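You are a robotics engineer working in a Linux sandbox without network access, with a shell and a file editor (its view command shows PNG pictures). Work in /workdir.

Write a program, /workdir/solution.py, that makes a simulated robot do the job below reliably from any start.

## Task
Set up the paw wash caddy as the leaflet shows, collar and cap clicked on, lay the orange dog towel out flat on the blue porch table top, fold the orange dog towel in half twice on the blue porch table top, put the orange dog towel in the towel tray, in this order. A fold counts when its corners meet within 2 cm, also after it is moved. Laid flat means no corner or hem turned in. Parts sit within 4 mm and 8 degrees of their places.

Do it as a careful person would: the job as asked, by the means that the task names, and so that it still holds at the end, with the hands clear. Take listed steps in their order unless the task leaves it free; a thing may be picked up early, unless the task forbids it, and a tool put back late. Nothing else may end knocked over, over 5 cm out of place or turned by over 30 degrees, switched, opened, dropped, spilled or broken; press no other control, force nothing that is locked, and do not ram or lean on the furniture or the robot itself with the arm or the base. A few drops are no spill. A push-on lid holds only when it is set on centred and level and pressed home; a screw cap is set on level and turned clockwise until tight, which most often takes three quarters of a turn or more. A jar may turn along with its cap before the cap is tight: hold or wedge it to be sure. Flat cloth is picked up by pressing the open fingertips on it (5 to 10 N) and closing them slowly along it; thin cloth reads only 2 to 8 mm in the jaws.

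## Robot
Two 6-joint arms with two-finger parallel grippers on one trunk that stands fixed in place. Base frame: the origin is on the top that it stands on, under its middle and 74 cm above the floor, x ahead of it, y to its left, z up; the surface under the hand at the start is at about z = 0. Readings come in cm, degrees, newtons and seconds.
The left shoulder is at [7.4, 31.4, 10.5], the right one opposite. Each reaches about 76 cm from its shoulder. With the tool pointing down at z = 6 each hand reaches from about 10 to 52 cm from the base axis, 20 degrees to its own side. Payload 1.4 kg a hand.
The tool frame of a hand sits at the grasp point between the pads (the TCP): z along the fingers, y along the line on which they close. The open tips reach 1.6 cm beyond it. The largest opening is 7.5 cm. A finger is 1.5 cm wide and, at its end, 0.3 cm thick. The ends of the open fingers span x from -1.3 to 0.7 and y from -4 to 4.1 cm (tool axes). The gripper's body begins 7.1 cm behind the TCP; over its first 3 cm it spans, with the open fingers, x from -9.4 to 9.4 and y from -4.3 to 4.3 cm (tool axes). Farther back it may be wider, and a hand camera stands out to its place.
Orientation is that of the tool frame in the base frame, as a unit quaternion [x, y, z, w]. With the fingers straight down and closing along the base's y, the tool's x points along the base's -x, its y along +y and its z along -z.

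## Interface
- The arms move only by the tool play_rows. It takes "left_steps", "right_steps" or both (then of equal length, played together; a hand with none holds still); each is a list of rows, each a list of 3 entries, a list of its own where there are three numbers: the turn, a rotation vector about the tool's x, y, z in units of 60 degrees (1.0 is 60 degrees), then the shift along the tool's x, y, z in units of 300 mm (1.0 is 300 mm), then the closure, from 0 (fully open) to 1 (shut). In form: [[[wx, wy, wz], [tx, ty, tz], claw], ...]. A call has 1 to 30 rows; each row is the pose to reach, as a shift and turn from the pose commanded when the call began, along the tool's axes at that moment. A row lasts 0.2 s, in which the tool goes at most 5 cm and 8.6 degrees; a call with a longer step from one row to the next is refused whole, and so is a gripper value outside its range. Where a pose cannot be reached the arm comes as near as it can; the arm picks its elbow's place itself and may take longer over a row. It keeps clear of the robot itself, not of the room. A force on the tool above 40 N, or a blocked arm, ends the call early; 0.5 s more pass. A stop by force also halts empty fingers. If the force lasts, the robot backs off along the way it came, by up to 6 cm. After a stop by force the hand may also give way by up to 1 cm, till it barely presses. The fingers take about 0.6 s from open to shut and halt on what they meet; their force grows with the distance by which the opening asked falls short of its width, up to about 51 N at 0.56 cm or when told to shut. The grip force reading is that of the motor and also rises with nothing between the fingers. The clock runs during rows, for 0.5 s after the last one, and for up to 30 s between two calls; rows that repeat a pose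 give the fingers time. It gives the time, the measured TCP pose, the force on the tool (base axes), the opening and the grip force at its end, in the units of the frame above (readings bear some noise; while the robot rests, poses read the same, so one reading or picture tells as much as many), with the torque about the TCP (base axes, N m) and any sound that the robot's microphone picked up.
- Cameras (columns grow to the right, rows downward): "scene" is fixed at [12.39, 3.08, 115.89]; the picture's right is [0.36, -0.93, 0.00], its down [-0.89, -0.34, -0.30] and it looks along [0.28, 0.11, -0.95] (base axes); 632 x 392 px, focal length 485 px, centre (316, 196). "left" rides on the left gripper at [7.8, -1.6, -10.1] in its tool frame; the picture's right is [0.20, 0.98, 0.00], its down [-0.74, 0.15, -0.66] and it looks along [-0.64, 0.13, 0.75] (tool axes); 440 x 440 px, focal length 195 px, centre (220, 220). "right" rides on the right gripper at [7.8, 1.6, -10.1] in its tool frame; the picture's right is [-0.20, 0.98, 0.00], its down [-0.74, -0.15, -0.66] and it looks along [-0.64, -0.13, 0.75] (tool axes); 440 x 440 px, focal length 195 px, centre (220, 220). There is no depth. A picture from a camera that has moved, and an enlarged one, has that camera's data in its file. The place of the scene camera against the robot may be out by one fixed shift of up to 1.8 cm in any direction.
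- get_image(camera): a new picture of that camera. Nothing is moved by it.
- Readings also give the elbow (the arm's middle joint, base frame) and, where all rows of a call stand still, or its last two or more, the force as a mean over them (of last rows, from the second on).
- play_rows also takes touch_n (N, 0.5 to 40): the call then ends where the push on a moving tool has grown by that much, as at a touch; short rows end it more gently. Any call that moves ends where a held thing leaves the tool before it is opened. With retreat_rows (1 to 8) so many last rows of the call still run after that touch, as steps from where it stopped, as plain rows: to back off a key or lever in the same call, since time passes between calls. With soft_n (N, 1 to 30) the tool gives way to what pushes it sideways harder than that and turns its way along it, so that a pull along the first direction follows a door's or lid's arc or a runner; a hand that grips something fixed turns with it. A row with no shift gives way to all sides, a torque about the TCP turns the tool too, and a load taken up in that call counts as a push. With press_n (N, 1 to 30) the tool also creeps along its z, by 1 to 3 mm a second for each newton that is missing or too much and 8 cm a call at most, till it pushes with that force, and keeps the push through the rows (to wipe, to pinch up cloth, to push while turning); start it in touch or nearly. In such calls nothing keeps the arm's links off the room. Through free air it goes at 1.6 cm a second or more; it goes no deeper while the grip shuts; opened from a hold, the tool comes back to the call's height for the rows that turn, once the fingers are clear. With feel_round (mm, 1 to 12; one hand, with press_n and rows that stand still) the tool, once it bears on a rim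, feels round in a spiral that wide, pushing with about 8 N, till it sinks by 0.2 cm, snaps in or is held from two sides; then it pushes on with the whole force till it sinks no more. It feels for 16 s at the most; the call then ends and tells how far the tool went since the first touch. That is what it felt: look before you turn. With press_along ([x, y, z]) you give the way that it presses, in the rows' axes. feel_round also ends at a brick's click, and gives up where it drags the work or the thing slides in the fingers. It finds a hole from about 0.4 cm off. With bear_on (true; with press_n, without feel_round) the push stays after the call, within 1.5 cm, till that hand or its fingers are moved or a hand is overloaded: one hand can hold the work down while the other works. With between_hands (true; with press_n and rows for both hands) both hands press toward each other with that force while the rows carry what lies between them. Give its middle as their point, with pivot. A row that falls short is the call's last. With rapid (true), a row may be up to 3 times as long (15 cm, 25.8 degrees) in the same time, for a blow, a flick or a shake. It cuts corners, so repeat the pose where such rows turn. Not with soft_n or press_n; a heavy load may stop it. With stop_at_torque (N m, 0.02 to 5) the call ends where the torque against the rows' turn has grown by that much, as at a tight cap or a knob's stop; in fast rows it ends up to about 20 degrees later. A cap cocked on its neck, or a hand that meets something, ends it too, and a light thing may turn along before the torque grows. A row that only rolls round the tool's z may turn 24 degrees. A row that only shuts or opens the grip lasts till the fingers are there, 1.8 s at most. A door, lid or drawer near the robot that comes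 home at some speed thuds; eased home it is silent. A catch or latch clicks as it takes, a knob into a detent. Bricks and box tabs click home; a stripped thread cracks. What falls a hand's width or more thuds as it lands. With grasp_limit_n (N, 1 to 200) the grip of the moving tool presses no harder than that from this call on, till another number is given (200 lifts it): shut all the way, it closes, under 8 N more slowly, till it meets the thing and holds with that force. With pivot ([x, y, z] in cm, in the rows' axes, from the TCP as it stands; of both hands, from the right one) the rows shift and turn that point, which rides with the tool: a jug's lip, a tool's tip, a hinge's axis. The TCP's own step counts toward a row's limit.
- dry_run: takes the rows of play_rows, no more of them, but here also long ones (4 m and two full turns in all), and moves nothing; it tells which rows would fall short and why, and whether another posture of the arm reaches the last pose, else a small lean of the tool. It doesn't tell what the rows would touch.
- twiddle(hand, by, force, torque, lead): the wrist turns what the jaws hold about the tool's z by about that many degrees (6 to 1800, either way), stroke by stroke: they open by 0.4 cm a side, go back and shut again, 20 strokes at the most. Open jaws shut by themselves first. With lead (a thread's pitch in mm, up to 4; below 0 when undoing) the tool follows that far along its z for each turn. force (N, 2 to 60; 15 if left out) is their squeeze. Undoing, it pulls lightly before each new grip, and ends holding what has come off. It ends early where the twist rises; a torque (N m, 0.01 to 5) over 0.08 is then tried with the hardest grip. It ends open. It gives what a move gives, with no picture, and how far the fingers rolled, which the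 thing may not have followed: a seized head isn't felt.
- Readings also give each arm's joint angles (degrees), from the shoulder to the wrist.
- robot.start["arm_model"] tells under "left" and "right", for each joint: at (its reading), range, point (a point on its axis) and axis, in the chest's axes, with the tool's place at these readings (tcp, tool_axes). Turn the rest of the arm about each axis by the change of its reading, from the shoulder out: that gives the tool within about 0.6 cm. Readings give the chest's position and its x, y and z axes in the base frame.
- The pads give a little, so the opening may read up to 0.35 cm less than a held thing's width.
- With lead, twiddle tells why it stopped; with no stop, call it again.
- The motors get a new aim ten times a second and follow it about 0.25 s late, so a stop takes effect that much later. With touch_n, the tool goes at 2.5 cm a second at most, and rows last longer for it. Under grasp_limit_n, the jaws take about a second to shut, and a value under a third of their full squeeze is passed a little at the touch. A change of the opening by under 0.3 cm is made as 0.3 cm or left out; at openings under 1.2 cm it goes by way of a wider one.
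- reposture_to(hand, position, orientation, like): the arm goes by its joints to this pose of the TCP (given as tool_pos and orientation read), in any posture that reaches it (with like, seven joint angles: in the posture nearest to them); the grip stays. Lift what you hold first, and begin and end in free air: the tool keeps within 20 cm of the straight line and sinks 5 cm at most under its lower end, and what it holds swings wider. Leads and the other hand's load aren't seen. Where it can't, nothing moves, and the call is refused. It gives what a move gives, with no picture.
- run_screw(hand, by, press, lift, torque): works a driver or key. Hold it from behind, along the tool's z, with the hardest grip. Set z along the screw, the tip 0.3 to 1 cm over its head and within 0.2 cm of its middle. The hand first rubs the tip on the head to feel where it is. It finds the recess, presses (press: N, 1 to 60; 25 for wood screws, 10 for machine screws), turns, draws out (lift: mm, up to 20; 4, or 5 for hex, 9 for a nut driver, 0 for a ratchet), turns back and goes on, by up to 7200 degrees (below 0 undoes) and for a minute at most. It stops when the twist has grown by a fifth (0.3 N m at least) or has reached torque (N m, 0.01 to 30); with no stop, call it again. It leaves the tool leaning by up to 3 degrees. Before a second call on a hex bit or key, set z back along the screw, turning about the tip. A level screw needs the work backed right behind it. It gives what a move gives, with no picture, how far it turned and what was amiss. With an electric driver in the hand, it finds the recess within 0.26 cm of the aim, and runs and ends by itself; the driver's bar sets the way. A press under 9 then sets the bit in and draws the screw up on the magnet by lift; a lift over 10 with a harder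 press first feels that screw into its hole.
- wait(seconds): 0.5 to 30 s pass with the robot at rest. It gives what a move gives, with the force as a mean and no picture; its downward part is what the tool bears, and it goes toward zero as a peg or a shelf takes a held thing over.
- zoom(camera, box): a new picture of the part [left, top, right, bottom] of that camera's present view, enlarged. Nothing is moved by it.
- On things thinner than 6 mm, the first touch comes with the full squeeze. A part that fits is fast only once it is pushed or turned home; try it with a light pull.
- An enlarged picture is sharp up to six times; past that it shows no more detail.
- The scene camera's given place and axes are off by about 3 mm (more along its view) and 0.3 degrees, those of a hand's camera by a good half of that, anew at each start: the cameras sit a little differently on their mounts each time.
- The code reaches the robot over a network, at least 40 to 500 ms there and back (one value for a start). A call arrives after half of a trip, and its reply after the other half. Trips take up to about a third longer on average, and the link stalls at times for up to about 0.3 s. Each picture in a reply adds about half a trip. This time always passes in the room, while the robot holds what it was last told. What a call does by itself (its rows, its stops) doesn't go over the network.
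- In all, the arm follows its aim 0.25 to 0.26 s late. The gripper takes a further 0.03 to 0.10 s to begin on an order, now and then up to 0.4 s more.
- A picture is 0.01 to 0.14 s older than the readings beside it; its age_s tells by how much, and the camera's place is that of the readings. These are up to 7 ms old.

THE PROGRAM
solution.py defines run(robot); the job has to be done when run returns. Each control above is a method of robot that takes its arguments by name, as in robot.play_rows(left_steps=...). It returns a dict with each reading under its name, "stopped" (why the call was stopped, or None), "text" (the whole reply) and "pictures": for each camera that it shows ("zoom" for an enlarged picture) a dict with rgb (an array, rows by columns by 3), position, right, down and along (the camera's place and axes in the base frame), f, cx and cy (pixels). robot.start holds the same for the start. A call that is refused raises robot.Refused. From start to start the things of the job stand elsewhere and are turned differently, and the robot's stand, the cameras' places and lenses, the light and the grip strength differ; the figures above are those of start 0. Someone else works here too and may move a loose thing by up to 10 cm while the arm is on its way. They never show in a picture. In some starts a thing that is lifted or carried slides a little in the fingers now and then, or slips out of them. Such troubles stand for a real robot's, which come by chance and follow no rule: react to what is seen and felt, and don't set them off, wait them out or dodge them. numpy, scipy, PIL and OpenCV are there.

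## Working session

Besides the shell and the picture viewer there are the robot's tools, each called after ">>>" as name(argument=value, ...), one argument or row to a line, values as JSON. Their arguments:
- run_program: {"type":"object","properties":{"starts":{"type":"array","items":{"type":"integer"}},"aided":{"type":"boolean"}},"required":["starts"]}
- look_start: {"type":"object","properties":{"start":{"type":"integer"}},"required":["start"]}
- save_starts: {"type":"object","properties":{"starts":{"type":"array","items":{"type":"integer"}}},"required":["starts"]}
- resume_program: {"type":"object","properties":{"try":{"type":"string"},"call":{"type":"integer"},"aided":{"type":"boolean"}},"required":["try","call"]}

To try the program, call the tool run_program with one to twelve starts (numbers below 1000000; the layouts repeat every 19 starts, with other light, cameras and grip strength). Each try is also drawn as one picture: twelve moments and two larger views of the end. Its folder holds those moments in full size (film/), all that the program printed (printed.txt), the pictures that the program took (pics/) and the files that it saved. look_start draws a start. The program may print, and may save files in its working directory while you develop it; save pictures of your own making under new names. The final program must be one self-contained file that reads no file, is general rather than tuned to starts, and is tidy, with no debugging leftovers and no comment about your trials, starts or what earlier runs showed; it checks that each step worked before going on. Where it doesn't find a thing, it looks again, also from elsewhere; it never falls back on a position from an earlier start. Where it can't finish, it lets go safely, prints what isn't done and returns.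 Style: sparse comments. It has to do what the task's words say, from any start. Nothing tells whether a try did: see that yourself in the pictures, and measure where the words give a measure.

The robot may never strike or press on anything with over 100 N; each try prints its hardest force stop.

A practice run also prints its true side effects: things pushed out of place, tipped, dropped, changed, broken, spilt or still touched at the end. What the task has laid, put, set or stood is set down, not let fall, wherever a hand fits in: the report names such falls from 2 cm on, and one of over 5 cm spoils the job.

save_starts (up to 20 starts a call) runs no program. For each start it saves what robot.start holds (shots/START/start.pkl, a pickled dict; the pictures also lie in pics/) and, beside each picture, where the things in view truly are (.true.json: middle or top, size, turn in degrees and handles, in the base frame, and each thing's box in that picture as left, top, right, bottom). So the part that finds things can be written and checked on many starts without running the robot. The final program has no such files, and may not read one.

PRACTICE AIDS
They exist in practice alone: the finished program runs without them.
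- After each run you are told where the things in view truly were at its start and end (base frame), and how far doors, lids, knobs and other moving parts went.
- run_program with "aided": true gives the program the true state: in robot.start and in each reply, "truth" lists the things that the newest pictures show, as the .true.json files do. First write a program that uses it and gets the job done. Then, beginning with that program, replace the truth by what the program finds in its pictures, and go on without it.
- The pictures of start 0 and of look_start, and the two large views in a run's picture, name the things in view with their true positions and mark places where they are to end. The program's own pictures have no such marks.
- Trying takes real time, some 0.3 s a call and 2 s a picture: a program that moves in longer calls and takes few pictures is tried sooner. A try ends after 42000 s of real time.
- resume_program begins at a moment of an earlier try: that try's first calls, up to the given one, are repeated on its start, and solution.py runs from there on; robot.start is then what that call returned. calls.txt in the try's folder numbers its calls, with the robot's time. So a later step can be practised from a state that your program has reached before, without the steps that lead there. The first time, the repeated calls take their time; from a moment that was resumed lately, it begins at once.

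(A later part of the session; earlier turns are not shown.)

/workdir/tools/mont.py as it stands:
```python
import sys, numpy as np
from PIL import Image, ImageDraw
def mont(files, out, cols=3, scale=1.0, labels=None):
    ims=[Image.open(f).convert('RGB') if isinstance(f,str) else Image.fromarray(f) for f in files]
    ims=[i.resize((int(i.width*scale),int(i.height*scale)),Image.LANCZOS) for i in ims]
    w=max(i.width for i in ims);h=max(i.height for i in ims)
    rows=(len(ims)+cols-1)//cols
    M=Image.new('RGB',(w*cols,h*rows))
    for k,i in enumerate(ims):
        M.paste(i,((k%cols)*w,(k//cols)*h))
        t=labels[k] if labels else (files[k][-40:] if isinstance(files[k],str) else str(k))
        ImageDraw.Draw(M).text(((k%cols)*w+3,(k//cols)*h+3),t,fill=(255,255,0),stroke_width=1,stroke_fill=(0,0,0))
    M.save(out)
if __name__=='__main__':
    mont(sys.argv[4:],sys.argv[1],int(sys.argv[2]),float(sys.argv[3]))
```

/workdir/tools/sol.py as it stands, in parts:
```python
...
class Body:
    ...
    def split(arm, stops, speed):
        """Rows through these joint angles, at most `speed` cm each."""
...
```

```bash
cd /workdir && F=""; for x in 103:040[56] 105:1187 105:1188 107:088[12] 107:095[56] 108:056[67] 108:080[34] 109:044[34] 101:063[89] 102:067[01]; do s=${x%%:*}; F="$F $(ls runs/062_start$s/d${x##*:}_shut*.jpg 2>/dev/null)"; done; python3 tools/mont.py v/a.png 6 0.62 $F; for s in 103 105 107 108; do grep -B7 "FAILED the towel slipped" runs/062_start$s/log.txt | grep -E "grip|reply|FAILED|corner|stretch" | sed -E 's/ t=[0-9]+ r=[0-9]+//' | cut -c1-130; echo; done
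```

```text
[408] corner left [37.3  19.52] [0.09 1.  ] tip [21.06 17.13 13.26]
[409] corner right [ 36.7  -21.87] [1.53 0.54] tip [ 20.61 -18.95  12.81]
[411] corner left [37.39 20.52] [0.03 0.15] tip [31.74 17.8   8.92]
[412] corner right [ 38.22 -21.33] [-0.02  0.13] tip [ 33.42 -19.81   8.87]
[413]    reply play_rows stopped in row 5 (right hand): the held thing left the tool; the commanded pose is now the measured one {
[413] FAILED the towel slipped out of the fingers
[1173] grip 0.46 0.26
[1174]    reply play_rows stopped in row 10 (right hand): the held thing left the tool; the commanded pose is now the measured one
[1174] FAILED the towel slipped out of the fingers

[348] grip 0.7 0.61
[349]    reply play_rows stopped in row 11 (right hand): the held thing left the tool; the commanded pose is now the measured one 
[349] FAILED the towel slipped out of the fingers
[1181] corner right [ 26.92 -23.05] [ 0.07 -1.18] tip [ 26.9  -20.93   1.8 ]
[1186] grip 0.26 0.51
[1189]    reply play_rows stopped in row 4 (right hand): the held thing left the tool; the commanded pose is now the measured one 
[1189] FAILED the towel slipped out of the fingers

[875] corner right [ 27.97 -22.31] [-0.59 -0.36] tip [ 28.08 -20.26   1.72]
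[880] grip 0.36 0.41
[883]    reply play_rows stopped in row 6 (right hand): the held thing left the tool; the commanded pose is now the measured one {
[883] FAILED the towel slipped out of the fingers
[958] corner left [36.69 19.13] [0.47 0.73] tip [20.56 17.59 12.9 ]
[959] corner right [ 35.8  -22.26] [1.26 0.85] tip [ 19.83 -19.82  12.86]
[961] corner left [37.16 19.86] [-0.03 -0.09] tip [31.36 16.95  8.96]
[962] corner right [ 37.05 -21.4 ] [-0.21  0.15] tip [ 32.26 -19.95   8.95]
[963]    reply play_rows stopped in row 4 (right hand): the held thing left the tool; the commanded pose is now the measured one {
[963] FAILED the towel slipped out of the fingers

[451] grip 0.27 0.46
[452]    reply play_rows stopped in row 14 (left hand): the held thing left the tool; the commanded pose is now the measured one {
[452] FAILED the towel slipped out of the fingers
[569] corner left [37.38 18.74] [1.25 0.45] tip [21.36 17.43 13.16]
[570] corner right [ 36.11 -22.64] [1.19 0.22] tip [ 20.24 -20.37  12.81]
[572] corner left [38.62 19.19] [-0.3   0.09] tip [32.72 16.94  8.59]
[573] corner right [ 37.3  -22.42] [-0.09 -0.03] tip [ 32.52 -20.88   8.72]
[574]    reply play_rows stopped in row 5 (right hand): the held thing left the tool; the commanded pose is now the measured one {
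[574] FAILED the towel slipped out of the fingers
[806] corner left [36.7  19.28] [1.92 0.7 ] tip [20.48 17.68 12.74]
[807] corner right [ 36.8  -22.12] [ 1.53 -0.47] tip [ 20.83 -20.63  12.73]
[809] corner left [38.61 19.98] [-0.36 -0.09] tip [33.01 17.17  8.76]
[810] corner right [ 38.33 -22.59] [0.34 0.3 ] tip [ 33.26 -21.6    8.82]
[811]    reply play_rows stopped in row 6 (left hand): the held thing left the tool; the commanded pose is now the measured one {'
[811] FAILED the towel slipped out of the fingers
[1319] grip 0.46 0.46
[1321] stretch 15.9 15.9 -0.9 -1.2 0.46 0.24
[1322] stretch 17.7 17.6 0.2 0.8 0.46 0.24
[1323] stretch 19.4 19.1 -1.5 1.0 0.46 0.24
[1324] stretch 20.9 20.7 -0.8 1.7 0.46 0.24
[1325] stretch 22.5 22.0 -1.6 0.7 0.46 0.24
[1326] FAILED the towel slipped out of the fingers
```

View /workdir/v/a.png

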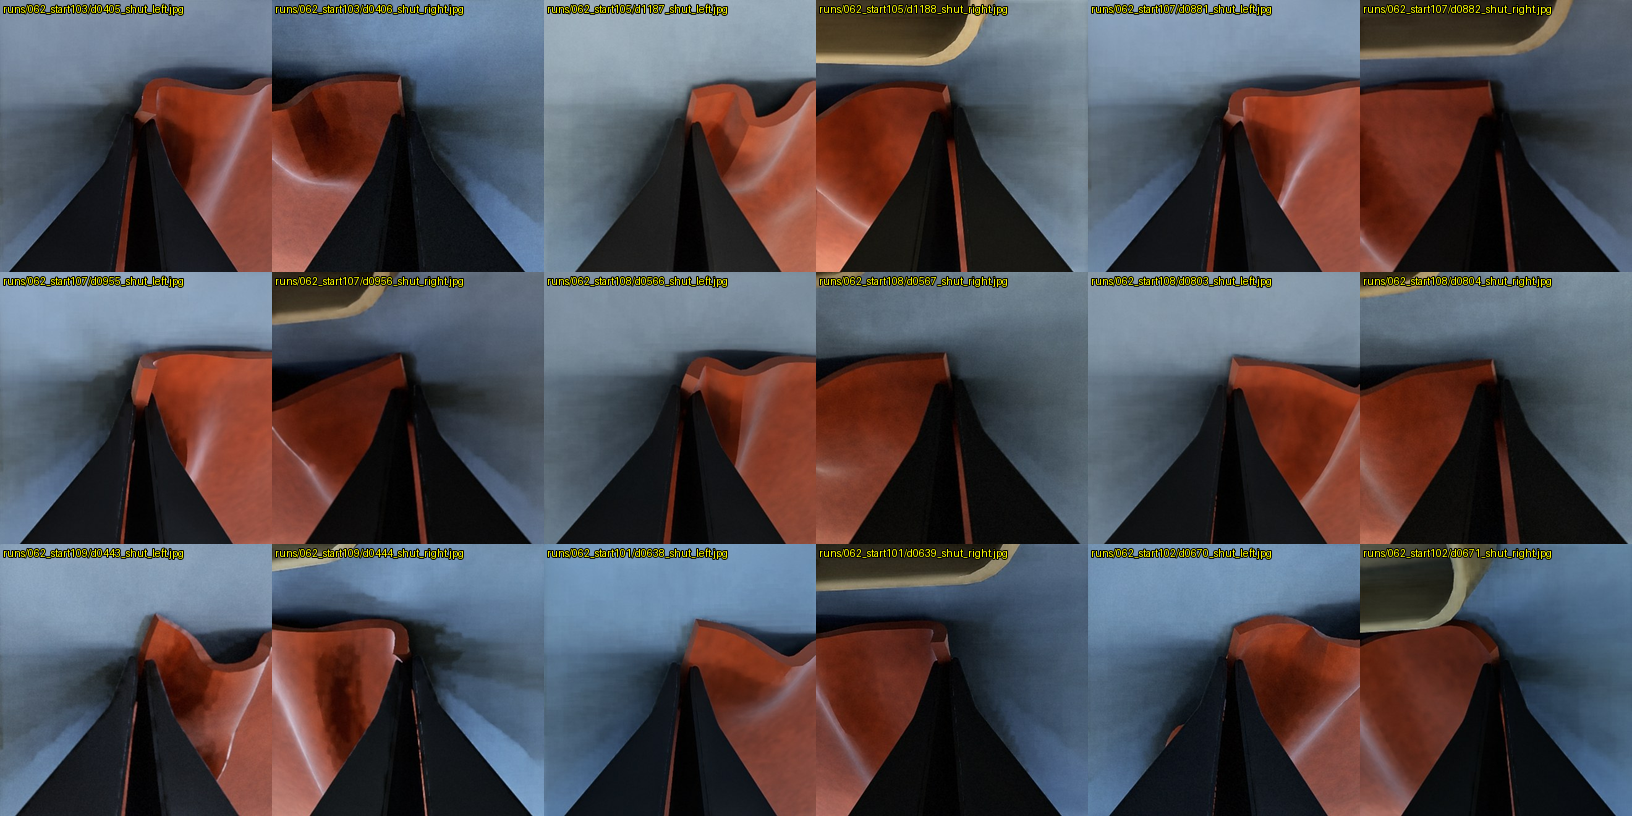

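```bash
cd /workdir && cat > /tmp/t18.py <<'EOF'
import re,glob,sys,numpy as np
np.set_printoptions(precision=1,suppress=True,floatmode='fixed',sign=' ')
for R in sorted(glob.glob(f'/workdir/runs/{sys.argv[1]}*')):
    L=open(R+'/log.txt').read().split('\n'); stage=None
    for i,l in enumerate(L):
        if 'flat?' in l or '] pair' in l: stage=None
        m=re.search(r'TOWEL (\w+) (\[\[.*\]\])',l)
        if m:
            c=np.array(eval(m.group(2)))
            if m.group(1)=='flat':
                mid=c.mean(0); order=[int(np.argmax((c-mid)[:,:2]@d)) for d in ([-1,1],[1,1],[1,-1],[-1,-1])]; stage='F'; seen={'left':[],'right':[]}; st={}
            if stage=='F': st[m.group(1)]=c[order]+[.35,.4,0]
        if stage!='F': continue
        m=re.search(r'corner (left|right) \[([^\]]*)\] (\[[^\]]*\]|None) tip \[([^\]]*)\]',l)
        if m: seen[m.group(1)].append((np.array(m.group(2).split(),float)+(np.nan if m.group(3)=='None' else np.array(m.group(3)[1:-1].split(),float))))
        m=re.search(r'\] grip ([\d. -]+)$',l)
        if m: g=m.group(1).split()
        if 'half' in st:
            for k,(s,a,b) in enumerate((('left',0,1),('right',3,2))):
                B=st['half'][b,:2]
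                print(R[-3:],'%4s'%l[1:].split()[0],s[0],'%4s'%g[k],'Bx %.1f'%B[0],'seen-B x',np.array(seen[s][-3:])[:,0]-B[0],'y %4.1f'%(seen[s][-1][1]-B[1]),'Bdown',st['down'][b,:2]-B,'Adown',st['down'][a]-[*B,0],'Ashut z',st['shut'][a,2].round(1),'A',st['half'][a,:2]-B)
            stage=None
EOF
python3 /tmp/t18.py 062
```

```text
100  423 l 0.23 Bx 37.0 seen-B x [-0.4 -0.8 -1.2] y  0.5 Bdown [ 0.0  0.0] Adown [-2.0 -1.1  2.0] Ashut z 0.5 A [-0.1 -0.3]
100  423 r 0.61 Bx 35.4 seen-B x [ 0.6  0.0 -0.3] y  0.4 Bdown [ 0.7  0.0] Adown [-0.3 -0.4  1.9] Ashut z 0.3 A [ 0.0 -0.3]
101  471 l 0.25 Bx 36.8 seen-B x [-0.1 -0.0 -0.1] y  0.5 Bdown [-0.2  0.1] Adown [-2.7 -0.9  3.2] Ashut z 0.6 A [ 1.6 -0.2]
101  471 r 0.23 Bx 37.4 seen-B x [-0.0 -0.3 -0.4] y -1.4 Bdown [ 0.2  0.7] Adown [-1.4 -1.1  2.2] Ashut z 1.7 A [ 1.8 -0.5]
101  536 l 0.41 Bx 36.8 seen-B x [ 0.4  0.2  0.1] y  0.0 Bdown [ 0.0  0.0] Adown [-1.7 -1.2  2.9] Ashut z 1.7 A [ 0.4 -0.7]
101  536 r 0.23 Bx 37.9 seen-B x [ 0.0  0.0  0.1] y -0.9 Bdown [ 0.2 -0.1] Adown [-2.4 -0.3  1.8] Ashut z 0.2 A [-1.3 -0.5]
101  658 l 0.32 Bx 36.5 seen-B x [ 0.5  0.1 -0.1] y  0.1 Bdown [ 0.1 -0.3] Adown [-1.9 -0.6  1.3] Ashut z 0.2 A [-0.4 -0.8]
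101  658 r 0.25 Bx 37.9 seen-B x [ 0.2  0.4 -0.0] y -0.5 Bdown [ 0.6  0.2] Adown [-0.7 -0.8  2.2] Ashut z 1.7 A [-0.1 -0.9]
102  424 l  0.4 Bx 36.8 seen-B x [ 0.7  0.2 -0.2] y -0.7 Bdown [ 0.1  0.0] Adown [-1.3 -1.5  2.5] Ashut z 1.5 A [ 0.3 -1.1]
102  424 r 0.29 Bx 37.2 seen-B x [-1.3 -1.4 -1.5] y -1.1 Bdown [-0.2  0.2] Adown [-1.6 -0.6  1.0] Ashut z 0.2 A [ 0.1 -0.5]
102  491 l 0.29 Bx 37.0 seen-B x [ 1.1  0.2 -0.2] y -1.1 Bdown [ 0.3 -0.2] Adown [-1.1 -1.5  2.2] Ashut z 2.1 A [-0.5 -0.2]
102  491 r 0.27 Bx 37.5 seen-B x [-0.3 -0.0 -0.4] y -1.2 Bdown [ 0.8 -0.1] Adown [-0.6 -0.4  2.3] Ashut z 1.5 A [-0.2 -0.1]
102  690 l 0.27 Bx 38.9 seen-B x [-1.5 -1.6 -2.0] y -0.4 Bdown [-0.9  0.1] Adown [-3.5 -1.1  0.9] Ashut z 0.4 A [-0.1 -0.7]
102  690 r  0.3 Bx 38.9 seen-B x [-0.7 -0.7 -0.8] y -0.8 Bdown [-0.2  0.1] Adown [-1.1  0.1  1.5] Ashut z 0.3 A [-0.1  0.1]
103  487 l 0.26 Bx 36.9 seen-B x [ 1.9  1.3  0.9] y  0.8 Bdown [ 1.5 -0.2] Adown [-1.5 -0.1  1.5] Ashut z 0.2 A [-0.4 -0.7]
103  487 r 0.26 Bx 36.5 seen-B x [ 0.9  1.2  0.8] y -0.0 Bdown [ 1.0  0.2] Adown [ 0.0 -0.3  1.7] Ashut z 0.8 A [ 0.0 -0.2]
103  666 l 0.36 Bx 39.0 seen-B x [-1.6 -1.7 -1.9] y  0.7 Bdown [-0.5 -0.5] Adown [-3.8 -0.8  2.8] Ashut z 1.6 A [ 0.6 -0.6]
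103  666 r  0.4 Bx 38.4 seen-B x [-0.0 -0.1 -0.2] y -0.9 Bdown [ 0.3 -0.1] Adown [-0.5 -1.1  1.0] Ashut z 0.2 A [ 0.2 -0.6]
103  729 l 0.26 Bx 36.6 seen-B x [ 1.0  0.8  0.5] y  0.9 Bdown [-0.2 -0.5] Adown [-1.4  0.2  1.6] Ashut z 1.1 A [ 0.5  0.2]
103  729 r  0.3 Bx 36.2 seen-B x [ 1.4  1.2  0.9] y  0.0 Bdown [ 1.3  0.4] Adown [ 0.1 -0.4  2.2] Ashut z 1.6 A [-0.1 -0.8]
103  877 l  0.3 Bx 36.8 seen-B x [-0.3 -0.9 -1.0] y  0.9 Bdown [-0.1 -0.1] Adown [-2.4 -0.7  1.8] Ashut z 0.3 A [ 0.8 -0.9]
103  877 r 0.26 Bx 39.2 seen-B x [-0.1  0.8  0.5] y -0.3 Bdown [ 0.7 -0.2] Adown [-0.3 -0.7  2.5] Ashut z 1.5 A [ 0.3 -0.6]
103  972 l  0.3 Bx 36.0 seen-B x [ 1.4  1.2  0.8] y  0.5 Bdown [ 0.8 -0.6] Adown [-1.0 -0.4  1.2] Ashut z 0.7 A [-1.1 -0.6]
103  972 r  0.2 Bx 37.8 seen-B x [ 0.4  0.5  0.1] y  0.0 Bdown [-0.6 -0.1] Adown [-1.0 -0.3  2.0] Ashut z 0.6 A [-0.4 -0.8]
103 1333 l 0.43 Bx 37.5 seen-B x [ 0.2  0.2 -0.2] y  0.6 Bdown [ 0.1 -0.1] Adown [-2.2 -0.3  1.1] Ashut z 0.5 A [-0.2 -0.5]
103 1333 r 0.26 Bx 38.4 seen-B x [ 0.4  0.3 -0.1] y  0.0 Bdown [ 0.3  0.1] Adown [-1.1 -0.7  1.9] Ashut z 1.3 A [-0.6 -0.7]
105  722 l 0.26 Bx 43.0 seen-B x [-3.3 -3.1 -3.3] y -0.3 Bdown [-1.8  0.4] Adown [-4.8 -0.9  2.5] Ashut z 1.5 A [ 2.4 -0.9]
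105  722 r 0.26 Bx 38.1 seen-B x [ 0.5  0.1 -0.1] y -2.0 Bdown [ 0.3 -0.1] Adown [-0.2 -0.8  1.8] Ashut z 0.3 A [ 0.5 -0.7]
105  964 l 0.26 Bx 38.1 seen-B x [ 1.2  0.9  0.4] y -0.3 Bdown [ 1.1 -0.3] Adown [-2.0 -0.1  1.6] Ashut z 0.2 A [-0.5 -0.7]
105  964 r 0.61 Bx 38.5 seen-B x [ 0.6  0.5  0.1] y -1.8 Bdown [ 0.6 -0.2] Adown [-0.6 -0.7  1.6] Ashut z 0.2 A [-0.3 -0.5]
105 1346 l 0.26 Bx 37.6 seen-B x [ 1.7  1.2  0.9] y -0.4 Bdown [ 1.5 -0.3] Adown [-1.5 -0.1  1.6] Ashut z 0.2 A [-0.7 -0.6]
105 1346 r 0.26 Bx 39.2 seen-B x [-0.3 -0.2 -0.4] y -1.6 Bdown [ 0.5  0.1] Adown [-1.0 -0.8  2.0] Ashut z 1.4 A [-0.1 -0.7]
107  559 l 0.38 Bx 36.6 seen-B x [-0.5 -0.7 -0.9] y  0.0 Bdown [ 0.0  0.0] Adown [-1.9 -1.6  2.6] Ashut z 1.6 A [ 0.1 -0.8]
107  559 r 0.41 Bx 39.5 seen-B x [-0.9 -1.0 -1.5] y -0.7 Bdown [-0.2 -0.1] Adown [-0.5 -0.6  1.1] Ashut z 0.2 A [ 0.0 -0.3]
107  668 l 0.25 Bx 37.1 seen-B x [-0.2 -0.3 -0.7] y  0.1 Bdown [ 0.5 -0.1] Adown [-1.7 -1.0  2.3] Ashut z 0.7 A [ 1.4 -0.9]
107  668 r 0.32 Bx 38.0 seen-B x [-0.9 -1.1 -1.7] y -0.3 Bdown [-0.8 -0.1] Adown [-1.6  0.3  1.5] Ashut z 0.4 A [ 0.9 -0.2]
107  733 l 0.36 Bx 37.4 seen-B x [-0.1 -0.3 -0.7] y -0.1 Bdown [-0.1  0.1] Adown [-1.6 -1.4  2.4] Ashut z 1.6 A [ 0.4 -1.1]
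107  733 r 0.43 Bx 39.1 seen-B x [-1.9 -1.8 -2.1] y -1.0 Bdown [-0.3 -0.2] Adown [-1.1 -0.6  1.1] Ashut z 0.2 A [-0.2 -0.4]
107  823 l 0.31 Bx 36.8 seen-B x [-0.0 -0.7 -1.0] y  0.4 Bdown [ 0.0  0.0] Adown [-2.3 -0.2  1.8] Ashut z 0.8 A [ 2.0 -1.0]
107  823 r 0.29 Bx 36.4 seen-B x [ 0.3  0.5  0.2] y -0.0 Bdown [ 1.5  0.5] Adown [ 0.5  0.0  2.3] Ashut z 1.5 A [-0.1 -0.7]
107 1083 l 0.41 Bx 38.9 seen-B x [-1.0 -1.8 -2.0] y  0.9 Bdown [ 0.0 -0.2] Adown [-3.4  0.1  2.0] Ashut z 0.6 A [-0.1 -0.8]
107 1083 r 0.29 Bx 36.8 seen-B x [-0.9 -0.1 -0.5] y  0.0 Bdown [ 0.7  0.4] Adown [-0.4  0.3  2.5] Ashut z 1.5 A [-0.2 -0.6]
108  668 l 0.38 Bx 39.1 seen-B x [ 0.1 -0.7 -1.3] y  0.4 Bdown [-1.0  0.0] Adown [-3.0  0.1  1.2] Ashut z 0.6 A [-0.2 -0.6]
108  668 r 0.24 Bx 35.9 seen-B x [ 0.6  1.4  1.1] y -0.9 Bdown [ 1.3  0.2] Adown [ 0.7 -1.0  1.5] Ashut z 0.9 A [ 0.1 -0.8]
108  882 l 0.24 Bx 36.4 seen-B x [ 1.7  1.3  0.9] y -0.2 Bdown [ 1.3 -0.1] Adown [-1.6 -0.9  1.1] Ashut z 0.2 A [-0.6 -0.9]
108  882 r 0.35 Bx 37.5 seen-B x [ 0.6  0.6  0.4] y -0.8 Bdown [ 0.2 -0.4] Adown [-0.2 -0.6  1.3] Ashut z 0.4 A [-0.2 -0.5]
108 1098 l 0.35 Bx 34.9 seen-B x [ 1.9  1.4  1.0] y -0.0 Bdown [ 1.1 -0.1] Adown [-0.6 -0.9  1.6] Ashut z 0.6 A [ 1.8 -1.1]
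108 1098 r  0.3 Bx 38.4 seen-B x [-0.1 -0.1 -0.4] y -0.9 Bdown [ 0.3 -0.1] Adown [-0.7 -0.1  2.5] Ashut z 1.7 A [ 0.1 -0.7]
109  464 l 0.28 Bx 37.6 seen-B x [ 0.9  0.5  0.1] y -0.3 Bdown [ 0.8 -0.1] Adown [-1.3 -0.9  0.9] Ashut z 0.2 A [ 0.3 -1.1]
109  464 r 0.28 Bx 35.9 seen-B x [ 0.6  0.9  0.6] y -0.3 Bdown [ 1.7  0.4] Adown [ 0.4  0.1  2.4] Ashut z 1.7 A [-0.3 -0.6]
```

```bash
cd /workdir && cat tools/ck.py; cat > /tmp/t19.py <<'EOF'
import sys,re,glob; sys.path.insert(0,'tools')
import cv2,numpy as np
out=[]
for s in (100,101,102,103,107,109):
    R=f'runs/062_start{s}'
    for tag in ('quarter','tray'):
        f=sorted(glob.glob(f'{R}/d*_towel_{tag}.jpg'))[-1]; n=int(f.split('/d')[-1][:4])
        P=sorted(glob.glob(f'{R}/pics/*_zoom.*g'))
        im=cv2.imread(f).astype(int); red=((im[...,2]>1.8*im[...,1])&(im[...,2]>2.3*im[...,0])&(im[...,2]>70)).astype(np.uint8)
        k,lab,st,cen=cv2.connectedComponentsWithStats(red); j=1+st[1:,4].argmax(); x,y,w,h=st[j,:4]; r=int(max(w,h)*0.6); cx,cy=x+w//2,y+h//2
        c=cv2.copyMakeBorder(cv2.imread(f),r,r,r,r,0)[cy:cy+2*r,cx:cx+2*r]
        c=cv2.resize(c,(420,420),interpolation=cv2.INTER_CUBIC); c=np.clip(c*1.35,0,255).astype(np.uint8); cv2.putText(c,f'{s} {tag}',(5,15),0,0.5,(0,255,255)); out.append(c)
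cv2.imwrite('v/a.png',np.vstack([np.hstack(out[i:i+4]) for i in (0,4,8)]))
EOF
python3 /tmp/t19.py
```

```text
import sys, types, pickle, json, glob, os
sys.path.insert(0,'/workdir/tools')
import sol
from sol import *
from PIL import Image
m=types.ModuleType('<run_path>'); m.__dict__.update(vars(sol)); sys.modules['<run_path>']=m
def load(f):
    w,n,truth=pickle.load(open(f,'rb')); w.__class__=Folder
    return w,n,truth
def pic(f):
    d=json.load(open(f[:-4]+'.json'))
    return d,np.array(Image.open(f).convert('RGB'))
def pics(run):
    calls=[int(l.split()[0]) for l in open(run+'/calls.txt') if l[0].isdigit() and l.split()[3] in('zoom','get_image')]
    files=sorted(glob.glob(run+'/pics/*.png'),key=lambda f:int(os.path.basename(f).split('_')[0]))
    files=[f for f in files if int(os.path.basename(f).split('_')[0])>0]
    return calls,files
def view_of(f,T):
    d,rgb=pic(f); d['rgb']=rgb
    return View.of(d).at(T)
```

View /workdir/v/a.png

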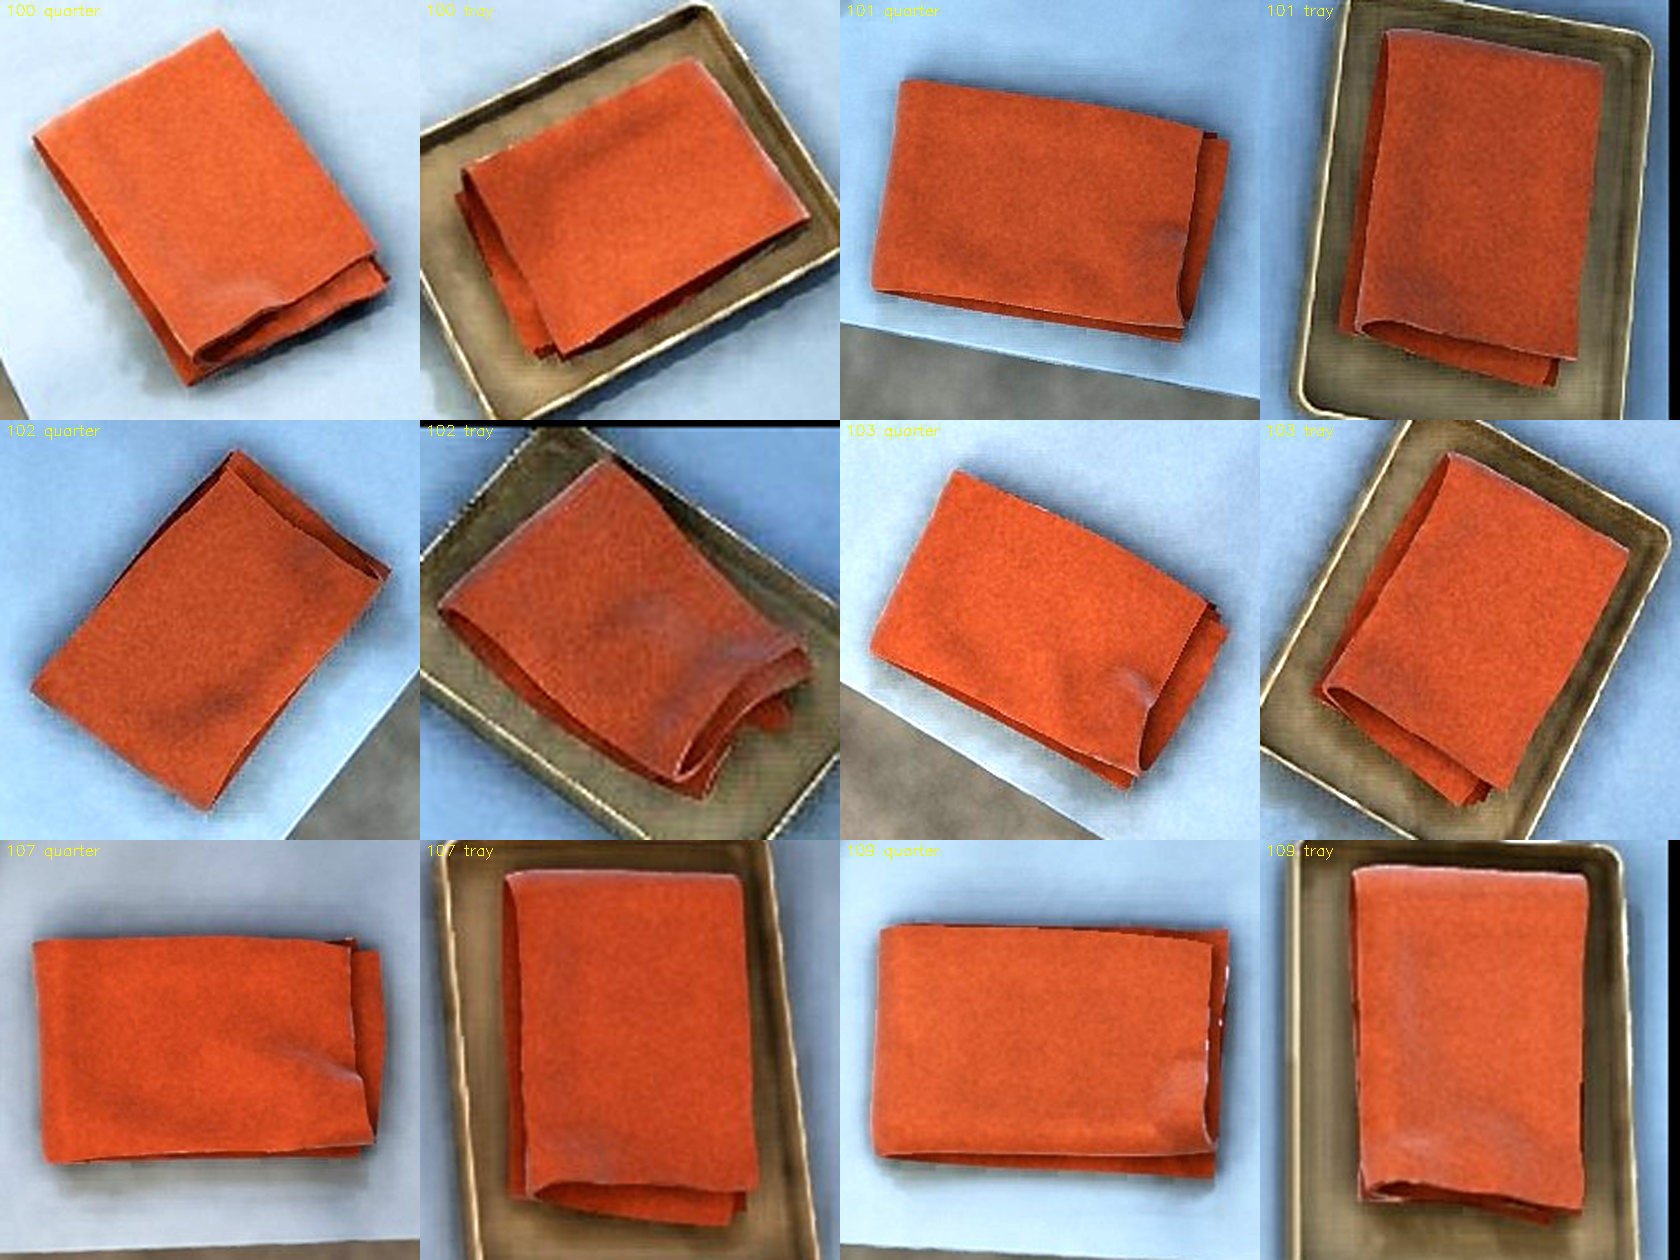

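```bash
cd /workdir && ls && wc -l src/*.py
```

```text
pics
queue.txt
runs
shots
solution.py
src
start0
tools
v
   141 src/a_geom.py
   264 src/b_arm.py
    59 src/c_edges.py
   167 src/d_caddy.py
   154 src/dbg.py
   132 src/e_parts.py
   162 src/f_find.py
   148 src/g_towel.py
   255 src/m_job.py
   511 src/n_fit.py
   202 src/p_cloth.py
   170 src/q_spread.py
   249 src/r_fold.py
    29 src/s_run.py
  2643 total
```

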